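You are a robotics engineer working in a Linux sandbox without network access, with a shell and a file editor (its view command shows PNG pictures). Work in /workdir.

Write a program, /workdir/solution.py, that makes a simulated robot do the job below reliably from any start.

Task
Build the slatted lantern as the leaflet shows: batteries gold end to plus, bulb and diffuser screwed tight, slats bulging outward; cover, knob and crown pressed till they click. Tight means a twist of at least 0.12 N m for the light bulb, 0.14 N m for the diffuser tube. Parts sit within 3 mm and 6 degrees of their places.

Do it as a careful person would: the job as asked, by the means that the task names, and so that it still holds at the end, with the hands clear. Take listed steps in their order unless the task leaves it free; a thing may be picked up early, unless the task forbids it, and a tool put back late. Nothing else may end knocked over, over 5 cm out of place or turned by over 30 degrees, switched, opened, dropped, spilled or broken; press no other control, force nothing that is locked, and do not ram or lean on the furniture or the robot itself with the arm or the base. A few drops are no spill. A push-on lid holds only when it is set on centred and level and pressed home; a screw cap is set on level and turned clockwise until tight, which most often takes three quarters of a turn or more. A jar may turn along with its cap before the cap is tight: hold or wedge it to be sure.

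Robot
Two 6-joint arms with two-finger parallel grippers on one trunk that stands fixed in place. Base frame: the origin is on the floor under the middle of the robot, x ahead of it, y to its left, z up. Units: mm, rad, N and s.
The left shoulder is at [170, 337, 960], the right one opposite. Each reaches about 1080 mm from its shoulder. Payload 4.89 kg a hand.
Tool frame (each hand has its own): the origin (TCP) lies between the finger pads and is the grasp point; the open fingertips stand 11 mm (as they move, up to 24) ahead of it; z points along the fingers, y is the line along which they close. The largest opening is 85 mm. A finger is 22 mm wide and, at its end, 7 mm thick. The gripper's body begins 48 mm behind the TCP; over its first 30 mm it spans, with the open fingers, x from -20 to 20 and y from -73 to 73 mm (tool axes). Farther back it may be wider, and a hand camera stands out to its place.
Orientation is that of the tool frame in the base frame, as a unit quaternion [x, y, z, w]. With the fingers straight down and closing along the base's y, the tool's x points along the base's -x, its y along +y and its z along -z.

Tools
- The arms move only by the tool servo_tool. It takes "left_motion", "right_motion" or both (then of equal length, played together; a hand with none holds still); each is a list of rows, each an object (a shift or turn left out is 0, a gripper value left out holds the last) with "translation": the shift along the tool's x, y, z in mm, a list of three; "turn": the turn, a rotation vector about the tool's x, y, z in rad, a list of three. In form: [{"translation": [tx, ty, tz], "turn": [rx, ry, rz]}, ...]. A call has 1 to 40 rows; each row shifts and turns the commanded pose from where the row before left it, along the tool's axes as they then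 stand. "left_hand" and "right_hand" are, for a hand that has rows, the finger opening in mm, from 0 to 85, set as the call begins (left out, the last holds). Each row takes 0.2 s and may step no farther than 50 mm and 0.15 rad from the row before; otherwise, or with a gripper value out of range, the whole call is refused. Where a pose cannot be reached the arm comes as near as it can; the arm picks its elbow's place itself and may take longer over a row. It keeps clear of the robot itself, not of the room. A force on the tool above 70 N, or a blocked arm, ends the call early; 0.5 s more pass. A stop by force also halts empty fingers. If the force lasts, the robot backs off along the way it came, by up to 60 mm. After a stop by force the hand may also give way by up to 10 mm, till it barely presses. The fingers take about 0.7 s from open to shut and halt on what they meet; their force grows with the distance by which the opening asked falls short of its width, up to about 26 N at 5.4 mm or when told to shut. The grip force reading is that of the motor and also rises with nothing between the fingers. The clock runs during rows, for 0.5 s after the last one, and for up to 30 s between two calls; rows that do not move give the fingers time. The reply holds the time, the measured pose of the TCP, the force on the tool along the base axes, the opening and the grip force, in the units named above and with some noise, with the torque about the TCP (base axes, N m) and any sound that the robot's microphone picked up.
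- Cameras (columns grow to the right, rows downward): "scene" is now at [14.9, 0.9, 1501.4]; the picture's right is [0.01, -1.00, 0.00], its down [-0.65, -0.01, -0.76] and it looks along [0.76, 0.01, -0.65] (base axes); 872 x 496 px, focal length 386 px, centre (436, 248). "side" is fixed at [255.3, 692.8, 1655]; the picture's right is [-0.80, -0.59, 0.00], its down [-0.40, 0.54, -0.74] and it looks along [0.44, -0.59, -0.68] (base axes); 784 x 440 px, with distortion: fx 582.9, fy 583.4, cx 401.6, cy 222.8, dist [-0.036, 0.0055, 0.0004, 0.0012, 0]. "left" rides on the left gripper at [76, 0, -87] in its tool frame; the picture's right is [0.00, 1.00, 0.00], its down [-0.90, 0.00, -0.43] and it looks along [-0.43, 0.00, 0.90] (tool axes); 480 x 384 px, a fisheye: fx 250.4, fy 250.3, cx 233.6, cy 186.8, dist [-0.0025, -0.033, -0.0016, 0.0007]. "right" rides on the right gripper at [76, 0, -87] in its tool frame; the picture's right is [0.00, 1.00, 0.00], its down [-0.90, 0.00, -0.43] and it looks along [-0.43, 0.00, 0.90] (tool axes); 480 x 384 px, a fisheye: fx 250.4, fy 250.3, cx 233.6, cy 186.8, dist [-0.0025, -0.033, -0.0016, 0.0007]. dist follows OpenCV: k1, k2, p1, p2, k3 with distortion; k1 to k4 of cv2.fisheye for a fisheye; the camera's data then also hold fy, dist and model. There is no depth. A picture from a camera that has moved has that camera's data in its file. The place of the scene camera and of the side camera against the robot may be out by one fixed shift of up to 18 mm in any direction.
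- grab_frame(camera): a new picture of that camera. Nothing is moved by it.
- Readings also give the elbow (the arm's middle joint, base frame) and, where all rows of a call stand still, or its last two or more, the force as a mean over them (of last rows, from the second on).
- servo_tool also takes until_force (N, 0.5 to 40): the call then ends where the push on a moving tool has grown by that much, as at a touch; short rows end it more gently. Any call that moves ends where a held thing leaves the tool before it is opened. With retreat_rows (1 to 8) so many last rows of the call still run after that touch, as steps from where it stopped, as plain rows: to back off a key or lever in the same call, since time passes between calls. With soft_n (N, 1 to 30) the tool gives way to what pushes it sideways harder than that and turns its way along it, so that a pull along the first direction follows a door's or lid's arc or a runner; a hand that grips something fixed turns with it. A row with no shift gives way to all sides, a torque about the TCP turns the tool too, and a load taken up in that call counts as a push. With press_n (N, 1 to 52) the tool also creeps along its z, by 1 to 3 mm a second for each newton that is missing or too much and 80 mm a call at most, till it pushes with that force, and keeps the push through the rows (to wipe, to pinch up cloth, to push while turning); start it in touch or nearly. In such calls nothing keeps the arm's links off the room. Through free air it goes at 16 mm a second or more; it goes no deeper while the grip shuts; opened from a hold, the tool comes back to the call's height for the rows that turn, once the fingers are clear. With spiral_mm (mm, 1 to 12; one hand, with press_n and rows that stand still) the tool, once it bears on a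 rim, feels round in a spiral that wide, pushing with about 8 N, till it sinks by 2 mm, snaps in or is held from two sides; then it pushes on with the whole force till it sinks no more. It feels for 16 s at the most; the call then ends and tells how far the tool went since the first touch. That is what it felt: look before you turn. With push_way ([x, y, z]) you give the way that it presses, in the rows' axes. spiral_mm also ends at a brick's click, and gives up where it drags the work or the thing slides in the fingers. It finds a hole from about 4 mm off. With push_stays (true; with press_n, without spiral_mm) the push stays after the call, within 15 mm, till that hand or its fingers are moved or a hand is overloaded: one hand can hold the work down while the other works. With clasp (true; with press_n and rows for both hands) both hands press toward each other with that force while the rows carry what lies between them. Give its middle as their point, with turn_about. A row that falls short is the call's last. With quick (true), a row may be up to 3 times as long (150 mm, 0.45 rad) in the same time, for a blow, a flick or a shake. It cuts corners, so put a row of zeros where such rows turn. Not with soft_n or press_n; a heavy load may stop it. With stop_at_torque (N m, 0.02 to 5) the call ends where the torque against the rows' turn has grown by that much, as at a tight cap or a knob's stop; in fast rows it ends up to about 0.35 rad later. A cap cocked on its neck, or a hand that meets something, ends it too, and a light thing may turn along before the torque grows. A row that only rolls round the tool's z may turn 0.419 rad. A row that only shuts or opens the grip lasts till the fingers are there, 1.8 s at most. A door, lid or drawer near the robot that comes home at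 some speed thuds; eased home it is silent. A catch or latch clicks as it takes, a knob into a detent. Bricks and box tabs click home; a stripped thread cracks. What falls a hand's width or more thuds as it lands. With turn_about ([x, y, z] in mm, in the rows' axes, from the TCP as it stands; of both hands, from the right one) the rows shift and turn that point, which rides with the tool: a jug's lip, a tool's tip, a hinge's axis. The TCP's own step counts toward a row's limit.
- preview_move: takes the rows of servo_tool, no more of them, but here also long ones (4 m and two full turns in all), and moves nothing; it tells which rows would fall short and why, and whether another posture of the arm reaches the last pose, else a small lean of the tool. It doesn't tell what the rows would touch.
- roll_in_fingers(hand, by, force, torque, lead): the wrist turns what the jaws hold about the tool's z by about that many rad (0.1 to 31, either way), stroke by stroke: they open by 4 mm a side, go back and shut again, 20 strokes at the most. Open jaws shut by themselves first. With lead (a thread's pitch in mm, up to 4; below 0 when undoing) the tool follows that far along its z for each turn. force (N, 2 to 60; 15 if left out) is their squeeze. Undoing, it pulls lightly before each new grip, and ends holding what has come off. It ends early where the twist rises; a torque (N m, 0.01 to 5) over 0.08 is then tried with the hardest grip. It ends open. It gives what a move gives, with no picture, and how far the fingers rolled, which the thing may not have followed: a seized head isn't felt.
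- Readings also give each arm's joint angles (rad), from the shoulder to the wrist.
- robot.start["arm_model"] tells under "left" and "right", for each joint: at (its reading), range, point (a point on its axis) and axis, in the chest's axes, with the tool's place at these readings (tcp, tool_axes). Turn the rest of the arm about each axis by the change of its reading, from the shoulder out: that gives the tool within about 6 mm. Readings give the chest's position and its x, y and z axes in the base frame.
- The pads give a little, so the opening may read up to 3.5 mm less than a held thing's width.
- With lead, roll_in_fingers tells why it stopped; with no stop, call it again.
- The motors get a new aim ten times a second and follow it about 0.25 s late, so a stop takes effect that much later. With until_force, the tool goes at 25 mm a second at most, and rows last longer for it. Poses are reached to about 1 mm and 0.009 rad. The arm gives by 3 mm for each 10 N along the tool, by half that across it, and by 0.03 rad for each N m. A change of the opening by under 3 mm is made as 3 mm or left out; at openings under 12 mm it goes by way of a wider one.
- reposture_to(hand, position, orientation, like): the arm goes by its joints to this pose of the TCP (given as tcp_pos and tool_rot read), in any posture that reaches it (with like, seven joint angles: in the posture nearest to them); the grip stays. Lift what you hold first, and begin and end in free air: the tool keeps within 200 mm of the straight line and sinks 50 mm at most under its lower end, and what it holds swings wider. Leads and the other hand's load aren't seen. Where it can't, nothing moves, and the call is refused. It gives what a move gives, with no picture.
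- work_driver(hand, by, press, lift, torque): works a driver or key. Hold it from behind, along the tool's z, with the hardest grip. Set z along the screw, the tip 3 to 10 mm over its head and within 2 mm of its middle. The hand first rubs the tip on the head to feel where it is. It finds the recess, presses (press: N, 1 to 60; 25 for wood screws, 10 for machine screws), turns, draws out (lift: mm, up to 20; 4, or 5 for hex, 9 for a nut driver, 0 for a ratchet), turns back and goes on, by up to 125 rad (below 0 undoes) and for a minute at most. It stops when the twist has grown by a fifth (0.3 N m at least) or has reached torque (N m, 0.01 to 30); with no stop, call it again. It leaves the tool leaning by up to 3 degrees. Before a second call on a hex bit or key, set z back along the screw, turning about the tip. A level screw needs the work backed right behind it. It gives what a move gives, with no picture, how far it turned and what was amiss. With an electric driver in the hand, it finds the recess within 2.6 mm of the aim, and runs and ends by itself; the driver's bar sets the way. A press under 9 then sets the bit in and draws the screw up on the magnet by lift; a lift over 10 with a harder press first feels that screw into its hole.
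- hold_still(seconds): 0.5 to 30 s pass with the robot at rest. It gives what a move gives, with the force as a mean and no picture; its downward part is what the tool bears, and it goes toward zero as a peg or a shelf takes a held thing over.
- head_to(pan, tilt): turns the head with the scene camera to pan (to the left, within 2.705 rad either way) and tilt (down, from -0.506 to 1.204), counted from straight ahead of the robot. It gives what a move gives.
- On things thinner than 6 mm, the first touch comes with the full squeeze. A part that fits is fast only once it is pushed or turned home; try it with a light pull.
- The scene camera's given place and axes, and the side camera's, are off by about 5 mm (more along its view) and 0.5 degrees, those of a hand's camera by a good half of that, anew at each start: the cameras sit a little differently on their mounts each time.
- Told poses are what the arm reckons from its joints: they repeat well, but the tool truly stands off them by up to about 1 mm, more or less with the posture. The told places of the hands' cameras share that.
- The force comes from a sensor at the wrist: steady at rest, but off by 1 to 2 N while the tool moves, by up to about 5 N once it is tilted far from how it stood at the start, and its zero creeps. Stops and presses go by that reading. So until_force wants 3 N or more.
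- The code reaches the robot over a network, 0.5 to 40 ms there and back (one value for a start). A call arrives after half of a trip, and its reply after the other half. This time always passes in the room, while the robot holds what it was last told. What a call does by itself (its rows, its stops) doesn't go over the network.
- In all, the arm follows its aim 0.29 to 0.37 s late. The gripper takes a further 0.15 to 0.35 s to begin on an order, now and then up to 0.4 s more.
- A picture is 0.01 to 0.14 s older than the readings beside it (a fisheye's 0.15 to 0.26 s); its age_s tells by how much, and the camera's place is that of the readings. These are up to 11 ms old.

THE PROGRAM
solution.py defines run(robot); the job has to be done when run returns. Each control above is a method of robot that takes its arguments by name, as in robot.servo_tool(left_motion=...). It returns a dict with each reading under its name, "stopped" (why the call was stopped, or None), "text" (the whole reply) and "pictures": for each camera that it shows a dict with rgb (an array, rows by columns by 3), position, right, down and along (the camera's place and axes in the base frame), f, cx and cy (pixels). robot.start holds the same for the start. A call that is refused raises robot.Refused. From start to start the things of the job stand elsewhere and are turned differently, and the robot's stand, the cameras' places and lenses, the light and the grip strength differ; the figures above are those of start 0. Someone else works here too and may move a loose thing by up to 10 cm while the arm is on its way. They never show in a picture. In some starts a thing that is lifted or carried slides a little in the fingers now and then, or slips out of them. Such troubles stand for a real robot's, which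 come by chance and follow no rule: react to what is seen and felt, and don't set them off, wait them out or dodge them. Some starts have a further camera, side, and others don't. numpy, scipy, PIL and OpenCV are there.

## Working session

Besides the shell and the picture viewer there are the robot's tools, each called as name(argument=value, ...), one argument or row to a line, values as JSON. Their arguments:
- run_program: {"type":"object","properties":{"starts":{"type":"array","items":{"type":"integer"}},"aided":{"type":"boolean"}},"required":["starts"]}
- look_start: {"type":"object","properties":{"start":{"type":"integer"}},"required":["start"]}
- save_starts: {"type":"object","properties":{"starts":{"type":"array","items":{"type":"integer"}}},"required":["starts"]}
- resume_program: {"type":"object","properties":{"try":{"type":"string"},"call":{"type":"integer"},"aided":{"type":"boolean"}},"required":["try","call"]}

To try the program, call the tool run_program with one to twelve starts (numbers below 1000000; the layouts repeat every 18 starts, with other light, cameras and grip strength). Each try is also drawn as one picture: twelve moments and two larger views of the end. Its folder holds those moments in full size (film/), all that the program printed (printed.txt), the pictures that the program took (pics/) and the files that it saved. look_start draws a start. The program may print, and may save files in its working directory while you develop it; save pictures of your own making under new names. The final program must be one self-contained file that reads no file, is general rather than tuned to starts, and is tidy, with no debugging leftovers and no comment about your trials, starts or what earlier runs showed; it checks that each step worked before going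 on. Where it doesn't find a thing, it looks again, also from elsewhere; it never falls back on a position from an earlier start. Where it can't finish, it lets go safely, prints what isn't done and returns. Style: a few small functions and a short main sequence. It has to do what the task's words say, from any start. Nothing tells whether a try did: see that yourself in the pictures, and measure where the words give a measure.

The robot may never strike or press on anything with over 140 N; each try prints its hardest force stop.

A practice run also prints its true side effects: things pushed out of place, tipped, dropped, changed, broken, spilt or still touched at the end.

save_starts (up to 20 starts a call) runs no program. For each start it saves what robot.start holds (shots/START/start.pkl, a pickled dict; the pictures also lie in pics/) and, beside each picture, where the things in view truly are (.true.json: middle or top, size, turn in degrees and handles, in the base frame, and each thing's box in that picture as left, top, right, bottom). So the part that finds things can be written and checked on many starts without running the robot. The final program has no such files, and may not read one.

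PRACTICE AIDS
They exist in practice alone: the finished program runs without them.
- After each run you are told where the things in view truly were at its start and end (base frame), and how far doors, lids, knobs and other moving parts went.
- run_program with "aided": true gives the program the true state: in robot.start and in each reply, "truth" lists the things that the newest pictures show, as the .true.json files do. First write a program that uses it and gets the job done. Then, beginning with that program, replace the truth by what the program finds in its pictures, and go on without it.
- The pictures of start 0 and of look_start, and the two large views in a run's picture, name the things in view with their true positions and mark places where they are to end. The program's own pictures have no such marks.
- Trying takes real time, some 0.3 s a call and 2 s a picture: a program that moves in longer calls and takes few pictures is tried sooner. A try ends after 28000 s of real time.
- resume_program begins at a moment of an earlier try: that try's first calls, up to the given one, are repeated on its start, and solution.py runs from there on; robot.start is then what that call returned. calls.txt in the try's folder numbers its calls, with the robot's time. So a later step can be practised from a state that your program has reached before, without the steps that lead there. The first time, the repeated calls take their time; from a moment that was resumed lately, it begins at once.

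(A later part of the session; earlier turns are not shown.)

run_program(
  starts=[36,37,38,39,40,41,42,43,44,45],
  aided=true,
)

```text
start 36: the program ran to its end; ended at 1001 s after 548 calls; force stops 0; side effects: none; picture: runs/023_start36/film.png
truly, at the start (base frame, mm): lantern base middle [834.0, 59.0, 773.0], turned -91.0 degrees; pale slat middle [860.0, 382.0, 816.0], turned 180.0 degrees; dark slat middle [860.0, 253.0, 816.0], turned 180.0 degrees; pale slat middle [860.0, 341.0, 816.0], turned 180.0 degrees; dark slat middle [860.0, 209.0, 816.0], turned 180.0 degrees; pale slat middle [860.0, 297.0, 816.0], turned 180.0 degrees; dark slat middle [760.0, 383.0, 816.0], turned 180.0 degrees; pale slat middle [760.0, 295.0, 816.0], turned 180.0 degrees; dark slat middle [760.0, 341.0, 816.0], turned 180.0 degrees; pale slat middle [760.0, 209.0, 816.0], turned 180.0 degrees; dark slat middle [760.0, 251.0, 816.0], turned 180.0 degrees; reflector ring middle [797.0, -131.0, 750.0], turned -89.0 degrees; lantern battery middle [784.0, -315.0, 751.0], turned -89.0 degrees; lantern battery middle [734.0, -316.0, 751.0], turned -89.0 degrees; battery cover middle [739.0, -219.0, 754.0], turned -89.0 degrees; dimmer knob middle [734.0, -132.0, 752.0], turned -89.0 degrees
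truly, at the end (base frame, mm): lantern base middle [765.0, 57.0, 773.0], turned -87.0 degrees; pale slat middle [860.0, 384.0, 815.0], turned 180.0 degrees; dark slat middle [860.0, 252.0, 815.0], turned 180.0 degrees; pale slat middle [860.0, 340.0, 815.0], turned 180.0 degrees; dark slat middle [860.0, 208.0, 815.0], turned 180.0 degrees; pale slat middle [860.0, 296.0, 815.0], turned 180.0 degrees; dark slat middle [760.0, 384.0, 815.0], turned 180.0 degrees; pale slat middle [856.0, 62.0, 831.0], turned 3.0 degrees; dark slat middle [760.0, 340.0, 815.0], turned 180.0 degrees; pale slat middle [809.0, 138.0, 775.0], turned -152.0 degrees; dark slat middle [760.0, 252.0, 815.0], turned 180.0 degrees; reflector ring middle [793.0, 58.0, 794.0], turned -87.0 degrees; lantern battery middle [784.0, -315.0, 751.0], turned -89.0 degrees; lantern battery middle [734.0, -316.0, 751.0], turned -89.0 degrees; battery cover middle [739.0, -219.0, 754.0], turned -89.0 degrees; dimmer knob middle [734.0, -132.0, 752.0], turned -89.0 degrees
fit_ring: the ring slipped out of the fingers
fit_bulb: the bulb slipped out of the fingers
fit_tube: the tube slipped out of the fingers
fit_tube: the tube is not to be seen
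fit_tube: the tube is not to be seen
fit_slat: the slat slipped out of the fingers
fit_slat: the slat is not where it was seen

start 37: the program ran to its end; ended at 1497 s after 928 calls; force stops 0; side effects: none; picture: runs/023_start37/film.png
truly, at the start (base frame, mm): lantern base middle [730.0, -42.0, 773.0], turned -94.0 degrees; pale slat middle [779.0, 277.0, 816.0], turned 180.0 degrees; dark slat middle [779.0, 147.0, 816.0], turned -180.0 degrees; pale slat middle [779.0, 235.0, 816.0], turned -180.0 degrees; dark slat middle [779.0, 103.0, 816.0], turned -180.0 degrees; pale slat middle [779.0, 191.0, 816.0], turned -180.0 degrees; dark slat middle [679.0, 277.0, 816.0], turned 180.0 degrees; pale slat middle [679.0, 189.0, 816.0], turned 180.0 degrees; dark slat middle [679.0, 235.0, 816.0], turned -180.0 degrees; pale slat middle [679.0, 103.0, 816.0], turned -180.0 degrees; dark slat middle [679.0, 145.0, 816.0], turned 180.0 degrees; reflector ring middle [693.0, -230.0, 750.0], turned -90.0 degrees; lantern battery middle [679.0, -414.0, 751.0], turned -90.0 degrees; lantern battery middle [629.0, -414.0, 751.0], turned -90.0 degrees; battery cover middle [674.0, -304.0, 754.0], turned 38.0 degrees; dimmer knob middle [630.0, -230.0, 752.0], turned -90.0 degrees
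truly, at the end (base frame, mm): lantern base middle [728.0, -44.0, 773.0], turned -93.0 degrees; pale slat middle [779.0, 276.0, 815.0], turned -180.0 degrees; dark slat middle [779.0, 144.0, 815.0], turned -180.0 degrees; pale slat middle [779.0, 232.0, 815.0], turned -180.0 degrees; dark slat middle [779.0, 100.0, 815.0], turned -180.0 degrees; pale slat middle [779.0, 188.0, 815.0], turned -180.0 degrees; dark slat middle [679.0, 276.0, 815.0], turned -180.0 degrees; pale slat middle [679.0, 188.0, 815.0], turned -180.0 degrees; dark slat middle [679.0, 232.0, 815.0], turned -180.0 degrees; pale slat middle [808.0, -11.0, 831.0], turned 33.0 degrees; dark slat middle [679.0, 144.0, 815.0], turned -180.0 degrees; reflector ring middle [756.0, -45.0, 794.0], turned -90.0 degrees; lantern battery middle [657.0, -11.0, 768.0], turned -94.0 degrees; lantern battery middle [639.0, -11.0, 769.0], turned 87.0 degrees; battery cover middle [648.0, -11.0, 770.0], turned 87.0 degrees; dimmer knob middle [644.0, -89.0, 769.0], turned 11.0 degrees
fit_battery: the battery slipped out of the fingers
fit_battery: the battery slipped out of the fingers
fit_battery: the battery is not where it was seen
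fit_battery: the battery is not to be seen
fit_cap: the knob is not where it was seen
fit_cap: the knob slipped out of the fingers
fit_cap: the cover slipped out of the fingers
fit_cap: the cover did not click
fit_slat: the slat slipped out of the fingers

start 38: the program ran to its end; ended at 774 s after 410 calls; force stops 0; side effects: none; picture: runs/023_start38/film.png
truly, at the start (base frame, mm): lantern base middle [746.0, -5.0, 773.0], turned -87.0 degrees; pale slat middle [771.0, 317.0, 816.0], turned 175.0 degrees; dark slat middle [759.0, 188.0, 816.0], turned 175.0 degrees; pale slat middle [767.0, 276.0, 816.0], turned 175.0 degrees; dark slat middle [755.0, 144.0, 816.0], turned 175.0 degrees; pale slat middle [763.0, 232.0, 816.0], turned 175.0 degrees; dark slat middle [672.0, 326.0, 816.0], turned 175.0 degrees; pale slat middle [664.0, 238.0, 816.0], turned 175.0 degrees; dark slat middle [668.0, 285.0, 816.0], turned 175.0 degrees; pale slat middle [656.0, 153.0, 816.0], turned 175.0 degrees; dark slat middle [660.0, 195.0, 816.0], turned 175.0 degrees; reflector ring middle [693.0, -180.0, 750.0], turned -90.0 degrees; lantern battery middle [679.0, -364.0, 751.0], turned -90.0 degrees; lantern battery middle [629.0, -364.0, 751.0], turned -90.0 degrees; battery cover middle [624.0, -246.0, 754.0], turned -88.0 degrees; dimmer knob middle [630.0, -180.0, 752.0], turned -90.0 degrees
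truly, at the end (base frame, mm): lantern base middle [746.0, -6.0, 773.0], turned -87.0 degrees; pale slat middle [772.0, 317.0, 815.0], turned 175.0 degrees; dark slat middle [759.0, 186.0, 815.0], turned 175.0 degrees; pale slat middle [768.0, 274.0, 815.0], turned 175.0 degrees; dark slat middle [827.0, -39.0, 831.0], turned -33.0 degrees; pale slat middle [759.0, -65.0, 832.0], turned -105.0 degrees; dark slat middle [672.0, 326.0, 815.0], turned 175.0 degrees; pale slat middle [664.0, 239.0, 815.0], turned 175.0 degrees; dark slat middle [668.0, 283.0, 815.0], turned 175.0 degrees; pale slat middle [796.0, -63.0, 831.0], turned -69.0 degrees; dark slat middle [660.0, 195.0, 815.0], turned 175.0 degrees; reflector ring middle [774.0, -4.0, 794.0], turned -90.0 degrees; lantern battery middle [679.0, -364.0, 751.0], turned -90.0 degrees; lantern battery middle [629.0, -364.0, 751.0], turned -90.0 degrees; battery cover middle [624.0, -246.0, 754.0], turned -88.0 degrees; dimmer knob middle [630.0, -180.0, 752.0], turned -90.0 degrees
fit_slat: the slat slipped out of the fingers
fit_slat: the slat slipped out of the fingers
fit_slat: the slat slipped out of the fingers

start 39: the program ran to its end; ended at 1706 s after 1068 calls; force stops 0; side effects: sl slat on the floor; picture: runs/023_start39/film.png
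truly, at the start (base frame, mm): lantern base middle [891.0, 52.0, 773.0], turned -93.0 degrees; pale slat middle [923.0, 373.0, 816.0], turned 178.0 degrees; dark slat middle [918.0, 244.0, 816.0], turned 178.0 degrees; pale slat middle [922.0, 332.0, 816.0], turned 178.0 degrees; dark slat middle [916.0, 200.0, 816.0], turned 178.0 degrees; pale slat middle [920.0, 288.0, 816.0], turned 178.0 degrees; dark slat middle [824.0, 378.0, 816.0], turned 178.0 degrees; pale slat middle [820.0, 290.0, 816.0], turned 178.0 degrees; dark slat middle [822.0, 336.0, 816.0], turned 178.0 degrees; pale slat middle [816.0, 204.0, 816.0], turned 178.0 degrees; dark slat middle [818.0, 246.0, 816.0], turned 178.0 degrees; reflector ring middle [843.0, -130.0, 750.0], turned -90.0 degrees; lantern battery middle [829.0, -314.0, 751.0], turned -90.0 degrees; lantern battery middle [779.0, -314.0, 751.0], turned -90.0 degrees; battery cover middle [830.0, -205.0, 754.0], turned 87.0 degrees; dimmer knob middle [780.0, -130.0, 752.0], turned -90.0 degrees
truly, at the end (base frame, mm): lantern base middle [770.0, 46.0, 772.0], turned -86.0 degrees; pale slat middle [759.0, 326.0, 825.0], turned -117.0 degrees; dark slat middle [880.0, 264.0, 825.0], turned -117.0 degrees; pale slat middle [800.0, 305.0, 825.0], turned -117.0 degrees; dark slat middle [919.0, 244.0, 825.0], turned -117.0 degrees; pale slat middle [841.0, 284.0, 824.0], turned -117.0 degrees; dark slat middle [1007.0, 80.0, 2.0], turned 156.0 degrees; pale slat middle [759.0, 264.0, 774.0], turned -77.0 degrees; dark slat middle [756.0, 217.0, 843.0], turned -117.0 degrees; pale slat middle [852.0, 230.0, 761.0], turned -117.0 degrees; dark slat middle [826.0, 182.0, 843.0], turned -117.0 degrees; reflector ring middle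 [797.0, 48.0, 793.0], turned -88.0 degrees; lantern battery middle [829.0, -314.0, 751.0], turned -90.0 degrees; lantern battery middle [779.0, -314.0, 751.0], turned -90.0 degrees; battery cover middle [830.0, -205.0, 754.0], turned 87.0 degrees; dimmer knob middle [780.0, -130.0, 752.0], turned -90.0 degrees
fit_slat: the slat slipped out of the fingers
fit_slat: the slat is not where it was seen
fit_slat: the slat does not go onto its mount
fit_slat: the slat is not where it was seen
fit_slat: the slat is not where it was seen
fit_slat: the slat is not where it was seen
fit_slat: the slat is not where it was seen
fit_slat: the slat is not where it was seen
fit_slat: the slat is not where it was seen

start 40: the program ran to its end; ended at 1055 s after 569 calls; force stops 0; side effects: none; picture: runs/023_start40/film.png
truly, at the start (base frame, mm): lantern base middle [844.0, 10.0, 773.0], turned -86.0 degrees; pale slat middle [879.0, 327.0, 816.0], turned 180.0 degrees; dark slat middle [879.0, 197.0, 816.0], turned -180.0 degrees; pale slat middle [879.0, 285.0, 816.0], turned -180.0 degrees; dark slat middle [879.0, 153.0, 816.0], turned -180.0 degrees; pale slat middle [879.0, 241.0, 816.0], turned -180.0 degrees; dark slat middle [779.0, 327.0, 816.0], turned 180.0 degrees; pale slat middle [779.0, 239.0, 816.0], turned 180.0 degrees; dark slat middle [779.0, 285.0, 816.0], turned -180.0 degrees; pale slat middle [779.0, 153.0, 816.0], turned -180.0 degrees; dark slat middle [779.0, 195.0, 816.0], turned 180.0 degrees; reflector ring middle [795.0, -188.0, 750.0], turned -90.0 degrees; lantern battery middle [782.0, -372.0, 751.0], turned -90.0 degrees; lantern battery middle [732.0, -372.0, 751.0], turned -90.0 degrees; battery cover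 middle [772.0, -278.0, 754.0], turned 146.0 degrees; dimmer knob middle [732.0, -188.0, 752.0], turned -90.0 degrees
truly, at the end (base frame, mm): lantern base middle [763.0, 11.0, 773.0], turned -89.0 degrees; pale slat middle [879.0, 328.0, 815.0], turned 180.0 degrees; dark slat middle [879.0, 196.0, 815.0], turned 180.0 degrees; pale slat middle [879.0, 284.0, 815.0], turned 180.0 degrees; dark slat middle [772.0, -49.0, 831.0], turned -107.0 degrees; pale slat middle [879.0, 240.0, 815.0], turned 180.0 degrees; dark slat middle [779.0, 328.0, 815.0], turned 180.0 degrees; pale slat middle [779.0, 238.0, 816.0], turned 180.0 degrees; dark slat middle [779.0, 284.0, 815.0], turned 180.0 degrees; pale slat middle [809.0, 71.0, 831.0], turned 73.0 degrees; dark slat middle [921.0, -3.0, 742.0], turned 157.0 degrees; reflector ring middle [790.0, 11.0, 794.0], turned -90.0 degrees; lantern battery middle [782.0, -372.0, 751.0], turned -90.0 degrees; lantern battery middle [732.0, -372.0, 751.0], turned -90.0 degrees; battery cover middle [772.0, -278.0, 754.0], turned 146.0 degrees; dimmer knob middle [732.0, -188.0, 752.0], turned -90.0 degrees
fit_slat: the slat slipped out of the fingers
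fit_slat: the fingers met something on the way to the slat
fit_slat: the slat slipped out of the fingers
fit_slat: the fingers met something on the way to the slat
fit_slat: the slat slipped out of the fingers
fit_slat: the fingers met something on the way to the slat
fit_slat: the fingers met something on the way to the slat

start 41: the program ran to its end; ended at 918 s after 513 calls; force stops 0; side effects: none; picture: runs/023_start41/film.png
truly, at the start (base frame, mm): lantern base middle [784.0, -6.0, 773.0], turned 90.0 degrees; pale slat middle [836.0, 327.0, 816.0], turned -175.0 degrees; dark slat middle [848.0, 198.0, 816.0], turned -175.0 degrees; pale slat middle [840.0, 286.0, 816.0], turned -175.0 degrees; dark slat middle [852.0, 155.0, 816.0], turned -175.0 degrees; pale slat middle [844.0, 242.0, 816.0], turned -175.0 degrees; dark slat middle [737.0, 318.0, 816.0], turned -175.0 degrees; pale slat middle [744.0, 231.0, 816.0], turned -175.0 degrees; dark slat middle [740.0, 277.0, 816.0], turned -175.0 degrees; pale slat middle [752.0, 146.0, 816.0], turned -175.0 degrees; dark slat middle [748.0, 187.0, 816.0], turned -175.0 degrees; reflector ring middle [793.0, -180.0, 750.0], turned -90.0 degrees; lantern battery middle [779.0, -364.0, 751.0], turned -90.0 degrees; lantern battery middle [729.0, -364.0, 751.0], turned -90.0 degrees; battery cover middle [735.0, -268.0, 754.0], turned -90.0 degrees; dimmer knob middle [730.0, -180.0, 752.0], turned -90.0 degrees
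truly, at the end (base frame, mm): lantern base middle [785.0, -5.0, 773.0], turned 91.0 degrees; pale slat middle [836.0, 329.0, 815.0], turned -175.0 degrees; dark slat middle [848.0, 197.0, 815.0], turned -175.0 degrees; pale slat middle [840.0, 285.0, 815.0], turned -175.0 degrees; dark slat middle [755.0, 97.0, 749.0], turned 95.0 degrees; pale slat middle [844.0, 241.0, 815.0], turned -175.0 degrees; dark slat middle [737.0, 320.0, 815.0], turned -175.0 degrees; pale slat middle [744.0, 232.0, 815.0], turned -175.0 degrees; dark slat middle [740.0, 276.0, 815.0], turned -175.0 degrees; pale slat middle [752.0, 144.0, 815.0], turned -175.0 degrees; dark slat middle [706.0, 31.0, 831.0], turned 145.0 degrees; reflector ring middle [757.0, -5.0, 794.0], turned -93.0 degrees; lantern battery middle [779.0, -364.0, 751.0], turned -90.0 degrees; lantern battery middle [729.0, -364.0, 751.0], turned -90.0 degrees; battery cover middle [735.0, -268.0, 754.0], turned -90.0 degrees; dimmer knob middle [730.0, -180.0, 752.0], turned -90.0 degrees
fit_ring: the ring is not where it was seen
fit_ring: the ring slipped out of the fingers
fit_bulb: the bulb slipped out of the fingers
fit_bulb: the bulb is not to be seen
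fit_bulb: the bulb is not to be seen
fit_tube: the tube slipped out of the fingers
fit_slat: the slat slipped out of the fingers

start 42: the program ran to its end; ended at 1681 s after 938 calls; force stops 0; side effects: none; picture: runs/023_start42/film.png
truly, at the start (base frame, mm): lantern base middle [875.0, 3.0, 773.0], turned -86.0 degrees; pale slat middle [909.0, 329.0, 816.0], turned 175.0 degrees; dark slat middle [899.0, 200.0, 816.0], turned 176.0 degrees; pale slat middle [906.0, 288.0, 816.0], turned 176.0 degrees; dark slat middle [896.0, 157.0, 816.0], turned 176.0 degrees; pale slat middle [903.0, 244.0, 816.0], turned 176.0 degrees; dark slat middle [810.0, 337.0, 816.0], turned 175.0 degrees; pale slat middle [803.0, 250.0, 816.0], turned 175.0 degrees; dark slat middle [806.0, 296.0, 816.0], turned 176.0 degrees; pale slat middle [796.0, 164.0, 816.0], turned 176.0 degrees; dark slat middle [799.0, 206.0, 816.0], turned 175.0 degrees; reflector ring middle [843.0, -180.0, 750.0], turned -90.0 degrees; lantern battery middle [829.0, -364.0, 751.0], turned -90.0 degrees; lantern battery middle [779.0, -364.0, 751.0], turned -90.0 degrees; battery cover middle [785.0, -268.0, 754.0], turned -90.0 degrees; dimmer knob middle [780.0, -180.0, 752.0], turned -90.0 degrees
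truly, at the end (base frame, mm): lantern base middle [754.0, 10.0, 772.0], turned -92.0 degrees; pale slat middle [910.0, 330.0, 815.0], turned 175.0 degrees; dark slat middle [899.0, 199.0, 815.0], turned 175.0 degrees; pale slat middle [906.0, 287.0, 815.0], turned 175.0 degrees; dark slat middle [719.0, 11.0, 830.0], turned 178.0 degrees; pale slat middle [903.0, 243.0, 815.0], turned 175.0 degrees; dark slat middle [810.0, 338.0, 815.0], turned 175.0 degrees; pale slat middle [803.0, 251.0, 815.0], turned 175.0 degrees; dark slat middle [806.0, 294.0, 815.0], turned 175.0 degrees; pale slat middle [796.0, 163.0, 815.0], turned 175.0 degrees; dark slat middle [799.0, 207.0, 815.0], turned 175.0 degrees; reflector ring middle [782.0, 8.0, 793.0], turned -92.0 degrees; lantern battery middle [829.0, -364.0, 751.0], turned -90.0 degrees; lantern battery middle [779.0, -364.0, 751.0], turned -90.0 degrees; battery cover middle [783.0, -268.0, 754.0], turned -92.0 degrees; dimmer knob middle [780.0, -180.0, 752.0], turned -90.0 degrees
fit_ring: the ring slipped out of the fingers
fit_bulb: the bulb slipped out of the fingers
fit_bulb: the bulb does not go onto its mount
fit_bulb: the bulb is not to be seen
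fit_tube: the tube slipped out of the fingers
fit_slat: the slat slipped out of the fingers

start 43: the program ran to its end; ended at 1421 s after 816 calls; force stops 0; side effects: none; picture: runs/023_start43/film.png
truly, at the start (base frame, mm): lantern base middle [782.0, 62.0, 773.0], turned -89.0 degrees; pale slat middle [855.0, 380.0, 816.0], turned -180.0 degrees; dark slat middle [856.0, 250.0, 816.0], turned -180.0 degrees; pale slat middle [855.0, 338.0, 816.0], turned -180.0 degrees; dark slat middle [856.0, 206.0, 816.0], turned -180.0 degrees; pale slat middle [856.0, 294.0, 816.0], turned -180.0 degrees; dark slat middle [755.0, 379.0, 816.0], turned -180.0 degrees; pale slat middle [756.0, 291.0, 816.0], turned -180.0 degrees; dark slat middle [755.0, 338.0, 816.0], turned -180.0 degrees; pale slat middle [756.0, 206.0, 816.0], turned -180.0 degrees; dark slat middle [756.0, 247.0, 816.0], turned -180.0 degrees; reflector ring middle [793.0, -130.0, 750.0], turned -90.0 degrees; lantern battery middle [779.0, -314.0, 751.0], turned -90.0 degrees; lantern battery middle [729.0, -314.0, 751.0], turned -90.0 degrees; battery cover middle [775.0, -201.0, 754.0], turned -7.0 degrees; dimmer knob middle [730.0, -130.0, 752.0], turned -90.0 degrees
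truly, at the end (base frame, mm): lantern base middle [764.0, 62.0, 773.0], turned -89.0 degrees; pale slat middle [855.0, 381.0, 815.0], turned -180.0 degrees; dark slat middle [856.0, 249.0, 815.0], turned -180.0 degrees; pale slat middle [855.0, 337.0, 815.0], turned -180.0 degrees; dark slat middle [856.0, 205.0, 815.0], turned -180.0 degrees; pale slat middle [856.0, 293.0, 815.0], turned -180.0 degrees; dark slat middle [755.0, 380.0, 815.0], turned -180.0 degrees; pale slat middle [756.0, 292.0, 815.0], turned -180.0 degrees; dark slat middle [755.0, 336.0, 815.0], turned -180.0 degrees; pale slat middle [844.0, 26.0, 831.0], turned -36.0 degrees; dark slat middle [756.0, 248.0, 815.0], turned -180.0 degrees; reflector ring middle [792.0, 63.0, 794.0], turned -94.0 degrees; lantern battery middle [779.0, -314.0, 751.0], turned -90.0 degrees; lantern battery middle [729.0, -314.0, 751.0], turned -90.0 degrees; battery cover middle [773.0, -205.0, 754.0], turned -3.0 degrees; dimmer knob middle [730.0, -129.0, 752.0], turned -92.0 degrees
fit_ring: the ring slipped out of the fingers
fit_bulb: the bulb slipped out of the fingers
fit_bulb: the bulb does not go onto its mount
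fit_bulb: the fingers met something on the way to the bulb
fit_tube: the tube slipped out of the fingers
fit_slat: the slat slipped out of the fingers

start 44: the program ran to its end; ended at 994 s after 527 calls; force stops 0; side effects: none; picture: runs/023_start44/film.png
truly, at the start (base frame, mm): lantern base middle [800.0, 1.0, 773.0], turned -86.0 degrees; pale slat middle [864.0, 322.0, 816.0], turned 174.0 degrees; dark slat middle [851.0, 194.0, 816.0], turned 174.0 degrees; pale slat middle [859.0, 281.0, 816.0], turned 174.0 degrees; dark slat middle [847.0, 150.0, 816.0], turned 174.0 degrees; pale slat middle [855.0, 238.0, 816.0], turned 174.0 degrees; dark slat middle [764.0, 332.0, 816.0], turned 174.0 degrees; pale slat middle [755.0, 245.0, 816.0], turned 174.0 degrees; dark slat middle [760.0, 291.0, 816.0], turned 174.0 degrees; pale slat middle [747.0, 160.0, 816.0], turned 174.0 degrees; dark slat middle [751.0, 201.0, 816.0], turned 174.0 degrees; reflector ring middle [800.0, -182.0, 750.0], turned -89.0 degrees; lantern battery middle [789.0, -366.0, 751.0], turned -89.0 degrees; lantern battery middle [739.0, -367.0, 751.0], turned -89.0 degrees; battery cover middle [765.0, -259.0, 754.0], turned -14.0 degrees; dimmer knob middle [737.0, -183.0, 752.0], turned -89.0 degrees
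truly, at the end (base frame, mm): lantern base middle [761.0, 3.0, 773.0], turned -89.0 degrees; pale slat middle [864.0, 325.0, 815.0], turned 175.0 degrees; dark slat middle [851.0, 194.0, 815.0], turned 175.0 degrees; pale slat middle [859.0, 281.0, 815.0], turned 175.0 degrees; dark slat middle [851.0, 3.0, 832.0], turned 1.0 degrees; pale slat middle [855.0, 238.0, 815.0], turned 175.0 degrees; dark slat middle [764.0, 335.0, 815.0], turned 175.0 degrees; pale slat middle [756.0, 247.0, 815.0], turned 175.0 degrees; dark slat middle [760.0, 291.0, 815.0], turned 175.0 degrees; pale slat middle [771.0, -57.0, 831.0], turned -106.0 degrees; dark slat middle [810.0, -56.0, 831.0], turned -70.0 degrees; reflector ring middle [789.0, 4.0, 794.0], turned -89.0 degrees; lantern battery middle [789.0, -366.0, 751.0], turned -89.0 degrees; lantern battery middle [739.0, -367.0, 751.0], turned -89.0 degrees; battery cover middle [765.0, -259.0, 754.0], turned -14.0 degrees; dimmer knob middle [737.0, -183.0, 752.0], turned -89.0 degrees
fit_slat: the slat slipped out of the fingers
fit_slat: the slat slipped out of the fingers
fit_slat: the slat slipped out of the fingers
fit_slat: the slat slipped out of the fingers

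start 45: the program ran to its end; ended at 809 s after 442 calls; force stops 0; side effects: none; picture: runs/023_start45/film.png
truly, at the start (base frame, mm): lantern base middle [818.0, -2.0, 773.0], turned -91.0 degrees; pale slat middle [874.0, 356.0, 816.0], turned -179.0 degrees; dark slat middle [877.0, 226.0, 816.0], turned -179.0 degrees; pale slat middle [875.0, 314.0, 816.0], turned -179.0 degrees; dark slat middle [878.0, 182.0, 816.0], turned -179.0 degrees; pale slat middle [876.0, 270.0, 816.0], turned -179.0 degrees; dark slat middle [774.0, 353.0, 816.0], turned -179.0 degrees; pale slat middle [776.0, 265.0, 816.0], turned -179.0 degrees; dark slat middle [775.0, 312.0, 816.0], turned -179.0 degrees; pale slat middle [778.0, 180.0, 816.0], turned -179.0 degrees; dark slat middle [777.0, 221.0, 816.0], turned -179.0 degrees; reflector ring middle [793.0, -180.0, 750.0], turned -90.0 degrees; lantern battery middle [779.0, -364.0, 751.0], turned -90.0 degrees; lantern battery middle [729.0, -364.0, 751.0], turned -90.0 degrees; battery cover middle [749.0, -265.0, 754.0], turned -54.0 degrees; dimmer knob middle [730.0, -180.0, 752.0], turned -90.0 degrees
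truly, at the end (base frame, mm): lantern base middle [756.0, -3.0, 773.0], turned -84.0 degrees; pale slat middle [874.0, 357.0, 815.0], turned -179.0 degrees; dark slat middle [877.0, 228.0, 815.0], turned -179.0 degrees; pale slat middle [875.0, 313.0, 815.0], turned -179.0 degrees; dark slat middle [721.0, -7.0, 831.0], turned -174.0 degrees; pale slat middle [876.0, 269.0, 815.0], turned -179.0 degrees; dark slat middle [774.0, 355.0, 815.0], turned -179.0 degrees; pale slat middle [809.0, -59.0, 831.0], turned -67.0 degrees; dark slat middle [775.0, 311.0, 815.0], turned -179.0 degrees; pale slat middle [799.0, 60.0, 832.0], turned 78.0 degrees; dark slat middle [777.0, 223.0, 815.0], turned -179.0 degrees; reflector ring middle [783.0, -1.0, 794.0], turned -91.0 degrees; lantern battery middle [779.0, -364.0, 751.0], turned -90.0 degrees; lantern battery middle [729.0, -364.0, 751.0], turned -90.0 degrees; battery cover middle [749.0, -265.0, 754.0], turned -54.0 degrees; dimmer knob middle [730.0, -180.0, 752.0], turned -90.0 degrees
fit_slat: the slat slipped out of the fingers
fit_slat: the slat slipped out of the fingers
fit_slat: the slat slipped out of the fingers
```

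```bash
cd /workdir; cat lg.sh; grep -nE 'DROP|guess|closer|close |dragged|held|!!|NOT|RETR|DONE|handed' runs/023_start39/log.txt | cut -c1-230 | head -60
```

```text
#!/bin/sh
# lg.sh run_start from to [grep]
sed -n "${2:-1},${3:-9999}p" /workdir/runs/$1/log.txt | sed -e "s/the force on the tool changed by as/STOP/; s/servo {'until_force': \([0-9]*\)}/uf\1/; s/  */ /g; s/\.0\b//g; s/ 0\. 0\. \]/]/; s/ c[0-9]* / /" | grep -E "${4:-.}" | cut -c1-170
10:[86s c53 p21] DONE draw_near
18:[146s c88 p25] DONE fit_ring
30:[307s c148 p29] DONE fit_tube
32:[340s c170 p31] DROPPED slat near [821.7 111.  946.1]
33:[341s c171 p31] !! fit_slat: the slat slipped out of the fingers
37:[361s c188 p37]    guess 0.75 1.0 [820. 221. 808.] tilt 21 true [819.0, 218.0, 807.0] y172 t29
39:[380s c194 p40] RETRIEVED False
40:[398s c204 p42] !! fit_slat: the slat is not where it was seen
77:[701s c396 p51]   NOT in 11.3
109:[990s c589 p53]   NOT in 10.8
147:[1303s c791 p55]   NOT in 11.3
179:[1586s c980 p57]   NOT in 10.4
180:[1587s c981 p57] !! fit_slat: the slat does not go onto its mount
181:[1587s c981 p57] !! GAVE UP fit_slat did not work
185:[1616s c995 p58] !! fit_slat: the slat is not where it was seen
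189:[1636s c1011 p64] !! fit_slat: the slat is not where it was seen
193:[1655s c1027 p70] !! fit_slat: the slat is not where it was seen
194:[1655s c1027 p70] !! GAVE UP fit_slat did not work
195:[1661s c1032 p71] !! fit_slat: the slat is not where it was seen
199:[1681s c1048 p77] !! fit_slat: the slat is not where it was seen
203:[1700s c1064 p83] !! fit_slat: the slat is not where it was seen
204:[1700s c1064 p83] !! GAVE UP fit_slat did not work
```

View /workdir/runs/023_start39/film.png

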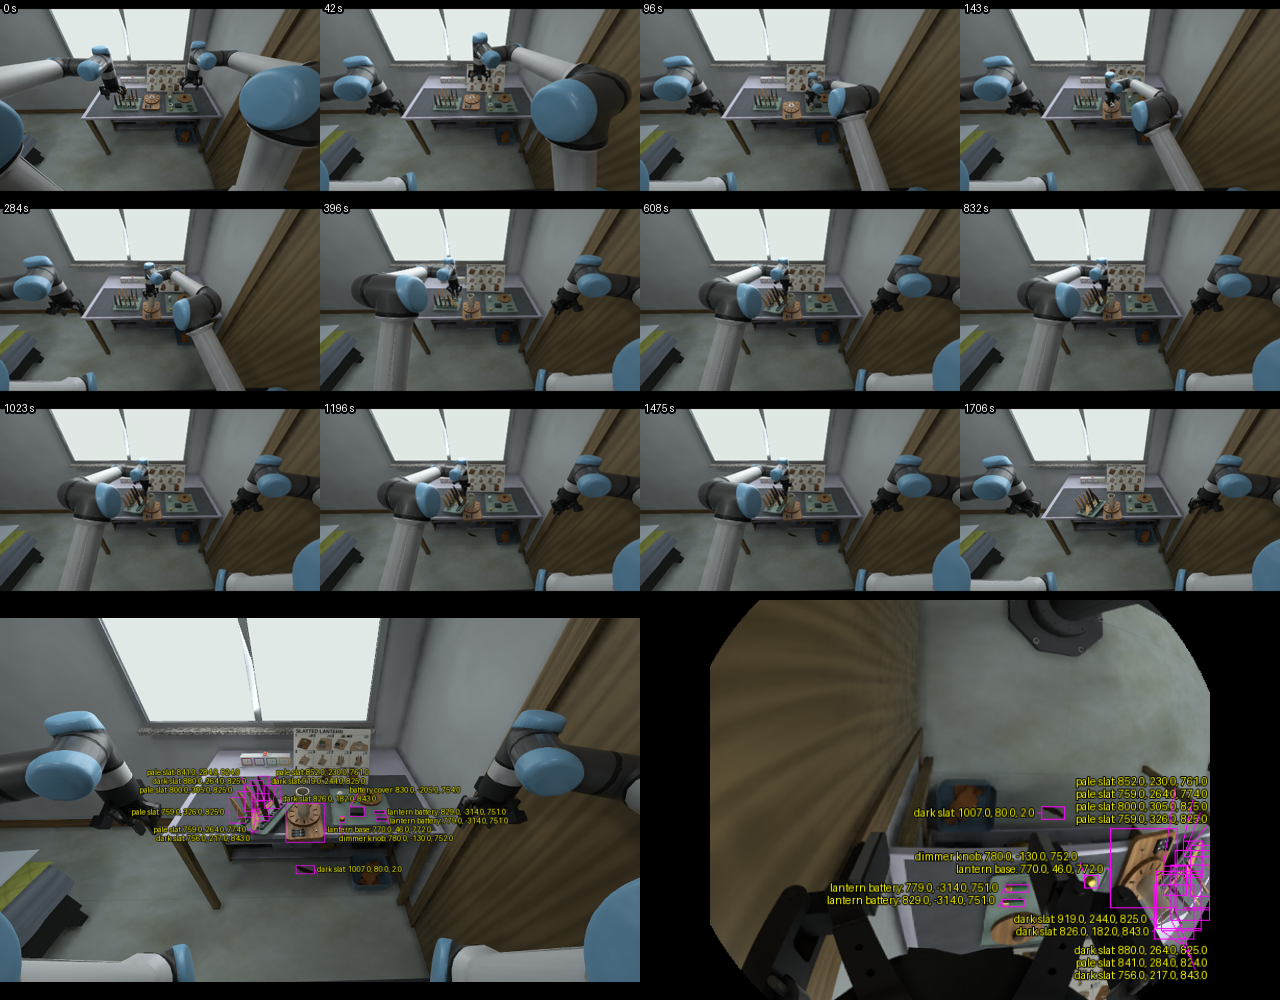

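```bash
cd /workdir && ./lg.sh 023_start39 30 60; echo; grep -nE 'DROP|guess|closer|close |dragged|held|!!|NOT|RETR|DONE|handed' runs/023_start40/log.txt | cut -c1-200 | sed -n 3,70p
```

```text
[307s p29] DONE fit_tube
[323s p31] part slat [827.02 202.08 744.31 -0.05 -0.02] 0.92 true [816, 204, 816] y178 t1
[340s p31] DROPPED slat near [821.7 111. 946.1]
[341s p31] !! fit_slat: the slat slipped out of the fingers
[351s p33] base [799.52 51.92] 0.0648 0.95 
[351s p33] find_base [799.52 51.92 739.83 0.06]
[361s p37] fallen slat pale 1
[361s p37] guess 0.75 1 [820. 221. 808.] tilt 21 true [819, 218, 807] y172 t29
[380s p40] survey psl[830 292] psl[933 375] psl[932 331] psl[930 286] dsl[832 335] dsl[929 243] dsl[927 199] dsl[834 378] psl[829 246] psl[796 168]
[380s p40] RETRIEVED False
[398s p42] !! fit_slat: the slat is not where it was seen
[411s p44] base [799.87 52.03] 0.0648 0.95 
[411s p44] find_base [799.87 52.03 739.83 0.06]
[418s p47] survey psl[830 291] psl[932 331] psl[934 375] psl[931 287] dsl[929 243] dsl[832 335] dsl[927 199] dsl[834 379] dsl[829 246] psl[811 290]
[435s p49] part slat [813.13 289.9 743.83 3.15 0. ] 0.55 true [820, 291, 815] y178 t0
[446s p49] servo {} [812.8 288.2 916.1] F [-0.7 -0.6 0.4] Tz -0.03 w 21.1 OOR 
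[460s p49] servo {} [ 812.1 300.1 1051.7] F [-0.6 -0.9 -3.5] Tz -0.03 w 4.8 OOR 
[460s p49] carried to z 183
[460s p50] base [801.53 53.08] 0.0536 0.62 
[462s p50] servo {} [ 814.5 102.9 1052. ] F [-0.7 -0.5 0.2] Tz -0.01 w 4.8 thud 
[464s p50] servo {} [815.3 102.9 945. ] F [-0.4 -0.5 0.8] Tz -0.02 w 4.8 thud, thud 
[465s p51] base [798.75 48.64] 0.0748 0.61 
[482s p51] touch [-0.2 0.6 9.1] S
[492s p51] dip [0.1 0.7 0.3] S
[502s p51] dip [-0.2 -0.3 0.9] S
[513s p51] dip [-0.3 -0.4 0.3] S
[523s p51] dip [-0.1 0.6 1. ] S
[534s p51] dip [-0.3 -0.5 -0.2] S
[544s p51] dip [-0.5 0.6 1.6] S
[551s p51] dip [-0.6 -0.2 -1.1] S
[559s p51] dip [-0.1 0.2 -0.9] S

30:[300s c145 p29] DONE fit_tube
32:[323s c160 p31] DROPPED slat near [815.9  70.1 946.5]
33:[324s c161 p31] !! fit_slat: the slat slipped out of the fingers
37:[343s c178 p37]    guess 0.82 0.98 [781.  99. 801.] tilt 57 true [779.0, 97.0, 799.0] y-180 t53
38:[343s c178 p37]    guess 0.61 0.86 [782. 109. 792.] tilt 105 true [779.0, 97.0, 799.0] y-180 t53
39:[343s c178 p37]    guess 0.59 0.89 [786.  97. 790.] tilt 92 true [779.0, 97.0, 799.0] y-180 t53
40:[369s c185 p39]   closer [ 2.47 -1.1  -1.03] 0.85
41:[379s c191 p39]   close left hold [-9. 10. 95.] off [  1.06   0.29 -24.54   0.    -0.01   0.01] w 29.3 37.6 hand [781.3 100.9 845.    1.6  -0.6   0. ]
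43:[396s c201 p39]   dragged [781.  81. 816.] to [757.  94.]
44:[396s c201 p39] !! fit_slat: the fingers met something on the way to the slat
48:[417s c218 p45]    guess 0.78 0.98 [781. 100. 799.] tilt 56 true [779.0, 97.0, 799.0] y-180 t53
49:[417s c218 p45]    guess 0.68 0.83 [782. 112. 790.] tilt 106 true [779.0, 97.0, 799.0] y-180 t53
50:[417s c218 p45]    guess 0.68 0.81 [780. 112. 796.] tilt 70 true [779.0, 97.0, 799.0] y-180 t53
51:[444s c228 p47]   closer [ 0.17 -1.46  0.91] 0.76
52:[458s c234 p47]   close left hold [ -8.  10. 110.] off [ 0.3   0.21  0.39 -0.    0.   -0.  ] w 26.7 27.6 hand [781.5  75.6 834.2   1.6  -0.6   0. ]
53:[484s c246 p47]   close right hold [10.  0. 64.] off [-0.18  0.49  0.66 -0.   -0.    0.  ] w 5.0 5.2 hand [ 640.3   -0.7 1068.1    0.     0.8    0. ]
54:[490s c248 p47]   handed [ 0.4 -5.3  0.9] true [632.0, 14.0, 1055.0] y88 t91
55:[514s c261 p47]   close left hold [  0.   0. 129.] off [ 0.15  0.93  0.35 -0.01  0.    0.  ] w 4.8 4.8 hand [ 639.3    0.2 1069.2   -1.6   -0.8   -0. ]
56:[519s c263 p47]   handed [ 1.9 -0.9  0.1] true [639.0, -33.0, 1022.0] y90 t46
57:[528s c269 p48]   held spot [   2.58    0.   -125.31    0.      0.     -0.03] true [629.0, -40.0, 1029.0] y-179 t45
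58:[533s c271 p48] RETRIEVED True
65:[586s c298 p50] DONE fit_slat pale 1.2566370614359172
67:[611s c315 p52] DROPPED slat near [870.7   8.9 947.3]
68:[612s c316 p52] !! fit_slat: the slat slipped out of the fingers
72:[632s c333 p58]    guess 0.82 0.83 [947.  44. 743.] tilt 91 true [942.0, 45.0, 742.0] y-113 t90
73:[632s c333 p58]    guess 0.69 0.85 [945.  45. 743.] tilt 91 true [942.0, 45.0, 742.0] y-113 t90
74:[632s c333 p58]    guess 0.69 0.81 [934.  50. 747.] tilt 83 true [942.0, 45.0, 742.0] y-113 t90
75:[656s c343 p60]   closer [-0.25 -2.23  1.41] 0.56
76:[663s c345 p60]   close left hold [-9. 10. 95.] off [ -0.44   0.4  -15.63   0.01  -0.05   0.38] w 29.3 36.8 hand [964.2  35.5 766.7  -0.4  -0.1  -0.3]
78:[679s c355 p60]   dragged [969.  35. 742.] to [973.  57.]
79:[679s c355 p60] !! fit_slat: the fingers met something on the way to the slat
83:[699s c372 p66]    guess 0.87 0.94 [952.  59. 743.] tilt 89 true [950.0, 59.0, 742.0] y-121 t90
84:[699s c372 p66]    guess 0.77 0.91 [940.  66. 744.] tilt 88 true [950.0, 59.0, 742.0] y-121 t90
85:[723s c382 p68]   closer [-1.61 -1.25  2.08] 0.77
86:[736s c389 p68]   close left hold [-10.  10.  54.] off [ -0.25  -0.28 -11.18   0.    -0.04   0.14] w 30.9 31.9 hand [934.9  68.2 766.   -0.5  -0.   -0.1]
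87:[769s c405 p68]   close right hold [-10.   0.   7.] off [-0.6  -0.57  0.77 -0.    0.    0.  ] w 5.0 4.8 hand [ 640.9   -0.8 1068.8   -0.1    0.8   -0. ]
88:[774s c407 p68]   handed [-0.9 -2.   0.4] true [704.0, -7.0, 1062.0] y-86 t98
89:[800s c421 p68]   close left hold [  0.   0. 129.] off [ 0.16 -0.88  0.28 -0.   -0.   -0.  ] w 4.8 4.8 hand [ 639.5   -0.5 1070.2    1.6   -0.8    0. ]
90:[804s c423 p68]   handed [-0.1 -1.3  0.1] true [639.0, -48.0, 1035.0] y-90 t48
91:[813s c429 p69]   held spot [  -2.66    0.   -125.99    0.      0.      0.05] true [630.0, -40.0, 1029.0] y178 t45
92:[818s c431 p69] RETRIEVED True
99:[866s c455 p71] DONE fit_slat dark 4.39822971502571
101:[897s c476 p73] DROPPED slat near [847.2  45.3 945.3]
102:[898s c477 p73] !! fit_slat: the slat slipped out of the fingers
106:[917s c494 p79]    guess 0.88 0.81 [965.  -3. 743.] tilt 91 true [964.0, -3.0, 742.0] y157 t90
107:[917s c494 p79]    guess 0.82 0.81 [966.  -2. 743.] tilt 89 true [964.0, -3.0, 742.0] y157 t90
108:[944s c505 p81]   closer [-0.26 -0.35 -1.18] 0.66
109:[954s c511 p81]   close left hold [-10.  10.  66.] off [  0.37   0.38 -19.68  -0.    -0.4   -0.04] w 31.0 38.9 hand [959.2   4.9 771.1  -2.   -0.1  -0.4]
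111:[971s c521 p81]   dragged [967.   2. 743.] to [935.   4.]
112:[971s c521 p81] !! fit_slat: the fingers met something on the way to the slat
116:[993s c538 p87]    guess 0.82 0.77 [944.  -3. 743.] tilt 91 true [942.0, -3.0, 742.0] y157 t90
117:[993s c538 p87]    guess 0.74 0.77 [944.  -2. 743.] tilt 88 true [942.0, -3.0, 742.0] y157 t90
118:[1017s c548 p89]   closer [-0.27 -0.35 -0.82] 0.64
119:[1029s c554 p89]   close left hold [-10.  10.  54.] off [  0.07   0.45 -16.03   0.    -0.29  -0.04] w 30.9 38.9 hand [944.8  14.9 769.3  -2.   -0.1  -0.3]
121:[1046s c564 p89]   dragged [950.  13. 744.] to [920.  15.]
122:[1046s c564 p89] !! fit_slat: the fingers met something on the way to the slat
123:[1046s c564 p89] !! GAVE UP fit_slat did not work
```

```bash
cd /workdir && for s in 36 41; do echo == $s; grep -nE 'DROP|guess|closer|close |dragged|held|!!|NOT|RETR|handed' runs/023_start$s/log.txt | cut -c1-180; done
```

```text
== 36
12:[112s c75 p23] DROPPED ring near [797.8 -43.  821.5]
13:[114s c76 p23] !! fit_ring: the ring slipped out of the fingers
17:[132s c93 p29]    guess 0.96 1.0 [797. -67. 753.] tilt 17 true [796.0, -67.0, 753.0] y-89 t17
18:[132s c93 p29]    guess 0.75 1.0 [793.  59. 784.] tilt 1 true [796.0, -67.0, 753.0] y-89 t17
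19:[132s c93 p29]    guess 0.59 1.0 [ 969. -356.  740.] tilt 5 true [796.0, -67.0, 753.0] y-89 t17
20:[156s c103 p31]   closer [-0.01  0.21  0.41] 0.92
21:[171s c110 p31]   close right hold [ 0.  0. 24.] off [ 0.18  0.84 -0.05  0.    0.01 -0.  ] w 46.8 46.8 hand [797.1 -61.7 770.8   1.   -0.3  -0. ]
23:[189s c117 p31] RETRIEVED False
33:[285s c182 p37] DROPPED bulb near [815.5 -49.3 824.4]
34:[287s c183 p37] !! fit_bulb: the bulb slipped out of the fingers
38:[306s c200 p43]    guess 0.71 1.0 [808. -69. 758.] tilt 84 
39:[306s c200 p43]    guess 0.57 1.0 [863. 231. 750.] tilt 83 
40:[306s c200 p43]    guess 0.55 1.0 [1021.   33.  757.] tilt 81 
41:[342s c211 p45]   closer [-1.4  -0.62 13.63] 0.58
42:[351s c214 p45]   close right hold [-0. 10. 53.] off [-0.28  0.    0.76 -6.29  0.    0.  ] w 34.7 34.4 hand [792.5 -55.  769.1   2.4  -0.1  -0.1]
43:[381s c226 p45]   close left hold [10. -0.  7.] off [-0.18  0.35  0.58 -0.    0.    0.  ] w 13.5 13.2 hand [ 639.5   -1.1 1069.1    0.    -0.8    0. ]
44:[385s c228 p45]   handed [ 1.6  3.9 -0.3] 
45:[406s c238 p45]   close right hold [ 0.  0. 48.] off [ 0.07 -0.23  0.76  0.   -0.   -0.  ] w 34.4 34.0 hand [ 640.3    0.3 1069.5    1.6    0.8   -0. ]
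46:[411s c240 p45]   handed [ 3.  -0.1  1.3] 
47:[415s c243 p46]   held spot [  0.31   0.   -47.24   0.     0.    -0.  ] 
48:[421s c245 p46] RETRIEVED True
66:[629s c315 p50] DROPPED tube near [ 785.6   67.6 1004. ]
67:[631s c316 p50] !! fit_tube: the tube slipped out of the fingers
71:[649s c332 p56]    guess 0.66 1.0 [678. 237. 775.] tilt 92 
72:[649s c332 p56]    guess 0.68 0.93 [678. 202. 776.] tilt 90 
73:[649s c332 p56]    guess 0.57 1.0 [886. 247. 743.] tilt 90 
74:[678s c342 p58]   closer NONE
75:[686s c349 p60]   closer NONE
77:[697s c356 p63] RETRIEVED False
81:[723s c374 p72] !! fit_tube: the tube is not to be seen
85:[740s c389 p78]    guess 0.68 0.91 [678. 201. 774.] tilt 89 
86:[740s c389 p78]    guess 0.59 0.98 [881. 244. 751.] tilt 86 
87:[740s c389 p78]    guess 0.58 0.99 [ 622. -395.  777.] tilt 90 
88:[768s c399 p80]   closer NONE
89:[784s c410 p82]   closer NONE
91:[794s c417 p85] RETRIEVED False
95:[820s c435 p94] !! fit_tube: the tube is not to be seen
96:[820s c435 p94] !! GAVE UP fit_tube did not work
98:[850s c456 p96] DROPPED slat near [823.8 150.1 947. ]
99:[851s c457 p96] !! fit_slat: the slat slipped out of the fingers
103:[869s c474 p102]    guess 0.71 0.83 [812. 139. 776.] tilt 72 true [809.0, 138.0, 775.0] y-152 t71
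104:[869s c474 p102]    guess 0.68 0.83 [812. 138. 775.] tilt 108 true [809.0, 138.0, 775.0] y-152 t71
106:[886s c480 p105] RETRIEVED False
107:[903s c490 p107] !! fit_slat: the slat is not where it was seen
== 41
9:[79s c53 p21] !! fit_ring: the ring is not where it was seen
14:[124s c88 p28] DROPPED ring near [ 791.3 -101.2  823.6]
15:[126s c89 p28] !! fit_ring: the ring slipped out of the fingers
19:[144s c106 p34]    guess 0.93 1.0 [ 792. -113.  752.] tilt 17 true [791.0, -113.0, 752.0] y-92 t16
20:[144s c106 p34]    guess 0.74 1.0 [757.  -5. 782.] tilt 1 true [791.0, -113.0, 752.0] y-92 t16
21:[144s c106 p34]    guess 0.54 1.0 [ 959. -404.  743.] tilt 6 true [791.0, -113.0, 752.0] y-92 t16
22:[170s c116 p36]   closer [-0.91  0.08  1.09] 0.89
23:[185s c123 p36]   close right hold [ 0.  0. 24.] off [-0.12 -0.46  0.96 -0.   -0.    0.  ] w 46.8 46.8 hand [ 790.4 -108.   769.5    1.6   -0.3    0. ]
25:[209s c134 p36] RETRIEVED False
35:[299s c191 p42] DROPPED bulb near [755.8  -4.8 883.3]
36:[300s c192 p42] !! fit_bulb: the bulb slipped out of the fingers
40:[320s c209 p48]    guess 0.64 1.0 [1033.   -3.  767.] tilt 81 
41:[320s c209 p48]    guess 0.61 1.0 [871. -27. 761.] tilt 80 
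42:[320s c209 p48]    guess 0.58 1.0 [1032.    3.  768.] tilt 90 
43:[353s c219 p50]   closer NONE
45:[365s c226 p53] RETRIEVED False
49:[392s c244 p62] !! fit_bulb: the bulb is not to be seen
53:[410s c259 p68]    guess 0.6 1.0 [867. -27. 767.] tilt 90 
54:[410s c259 p68]    guess 0.6 1.0 [852. 177. 752.] tilt 94 
55:[410s c259 p68]    guess 0.59 1.0 [858. -31. 766.] tilt 71 
56:[439s c269 p70]   closer NONE
57:[454s c277 p72]   closer NONE
59:[464s c284 p75] RETRIEVED False
63:[490s c302 p84] !! fit_bulb: the bulb is not to be seen
64:[490s c302 p84] !! GAVE UP fit_bulb did not work
66:[515s c319 p86] DROPPED tube near [ 844.7 -126.3  910.6]
67:[517s c320 p86] !! fit_tube: the tube slipped out of the fingers
71:[535s c337 p92]    guess 0.87 1.0 [ 938. -177.  776.] tilt 87 
72:[535s c337 p92]    guess 0.64 0.99 [767. 135. 764.] tilt 90 
73:[535s c337 p92]    guess 0.58 1.0 [ 664. -234.  810.] tilt 90 
74:[561s c344 p94]   closer [-0.23 -0.05 -0.97] 0.94
75:[572s c348 p94]   close right hold [ 0. 10. 65.] off [ 0.2   0.59 -0.02  0.    0.01 -0.  ] w 56.2 54.8 hand [ 937.2 -177.5  785.9    0.2    0.    -0.1]
76:[599s c360 p94]   close left hold [10.  0. 19.] off [-0.1  -0.6  -0.86 -0.    0.    0.  ] w 56.2 54.8 hand [ 640.7    1.1 1071.    -0.    -0.8    0. ]
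77:[603s c362 p94]   handed [-0.6  0.6  3.1] 
78:[620s c369 p94]   close right hold [  0.   0. 110.] off [-0.04 -0.14  0.81  0.   -0.   -0.  ] w 56.2 54.8 hand [ 639.9    0.6 1070.1    1.6    0.8    0. ]
79:[625s c371 p94]   handed [-0.2 -0.3  0.8] 
80:[633s c377 p95]   held spot [  -0.51    0.   -110.07    0.     -0.      0.  ] 
81:[638s c379 p95] RETRIEVED True
94:[801s c443 p99] DROPPED slat near [780.2  82.9 945. ]
95:[803s c444 p99] !! fit_slat: the slat slipped out of the fingers
99:[821s c461 p105]    guess 0.69 0.97 [755.  98. 751.] tilt 86 true [755.0, 97.0, 750.0] y95 t90
100:[821s c461 p105]    guess 0.64 0.95 [754.  97. 751.] tilt 89 true [755.0, 97.0, 750.0] y95 t90
101:[821s c461 p105]    guess 0.69 0.7 [770.  94. 757.] tilt 90 true [755.0, 97.0, 750.0] y95 t90
102:[845s c471 p107]   closer NONE
104:[854s c478 p110] RETRIEVED False
```

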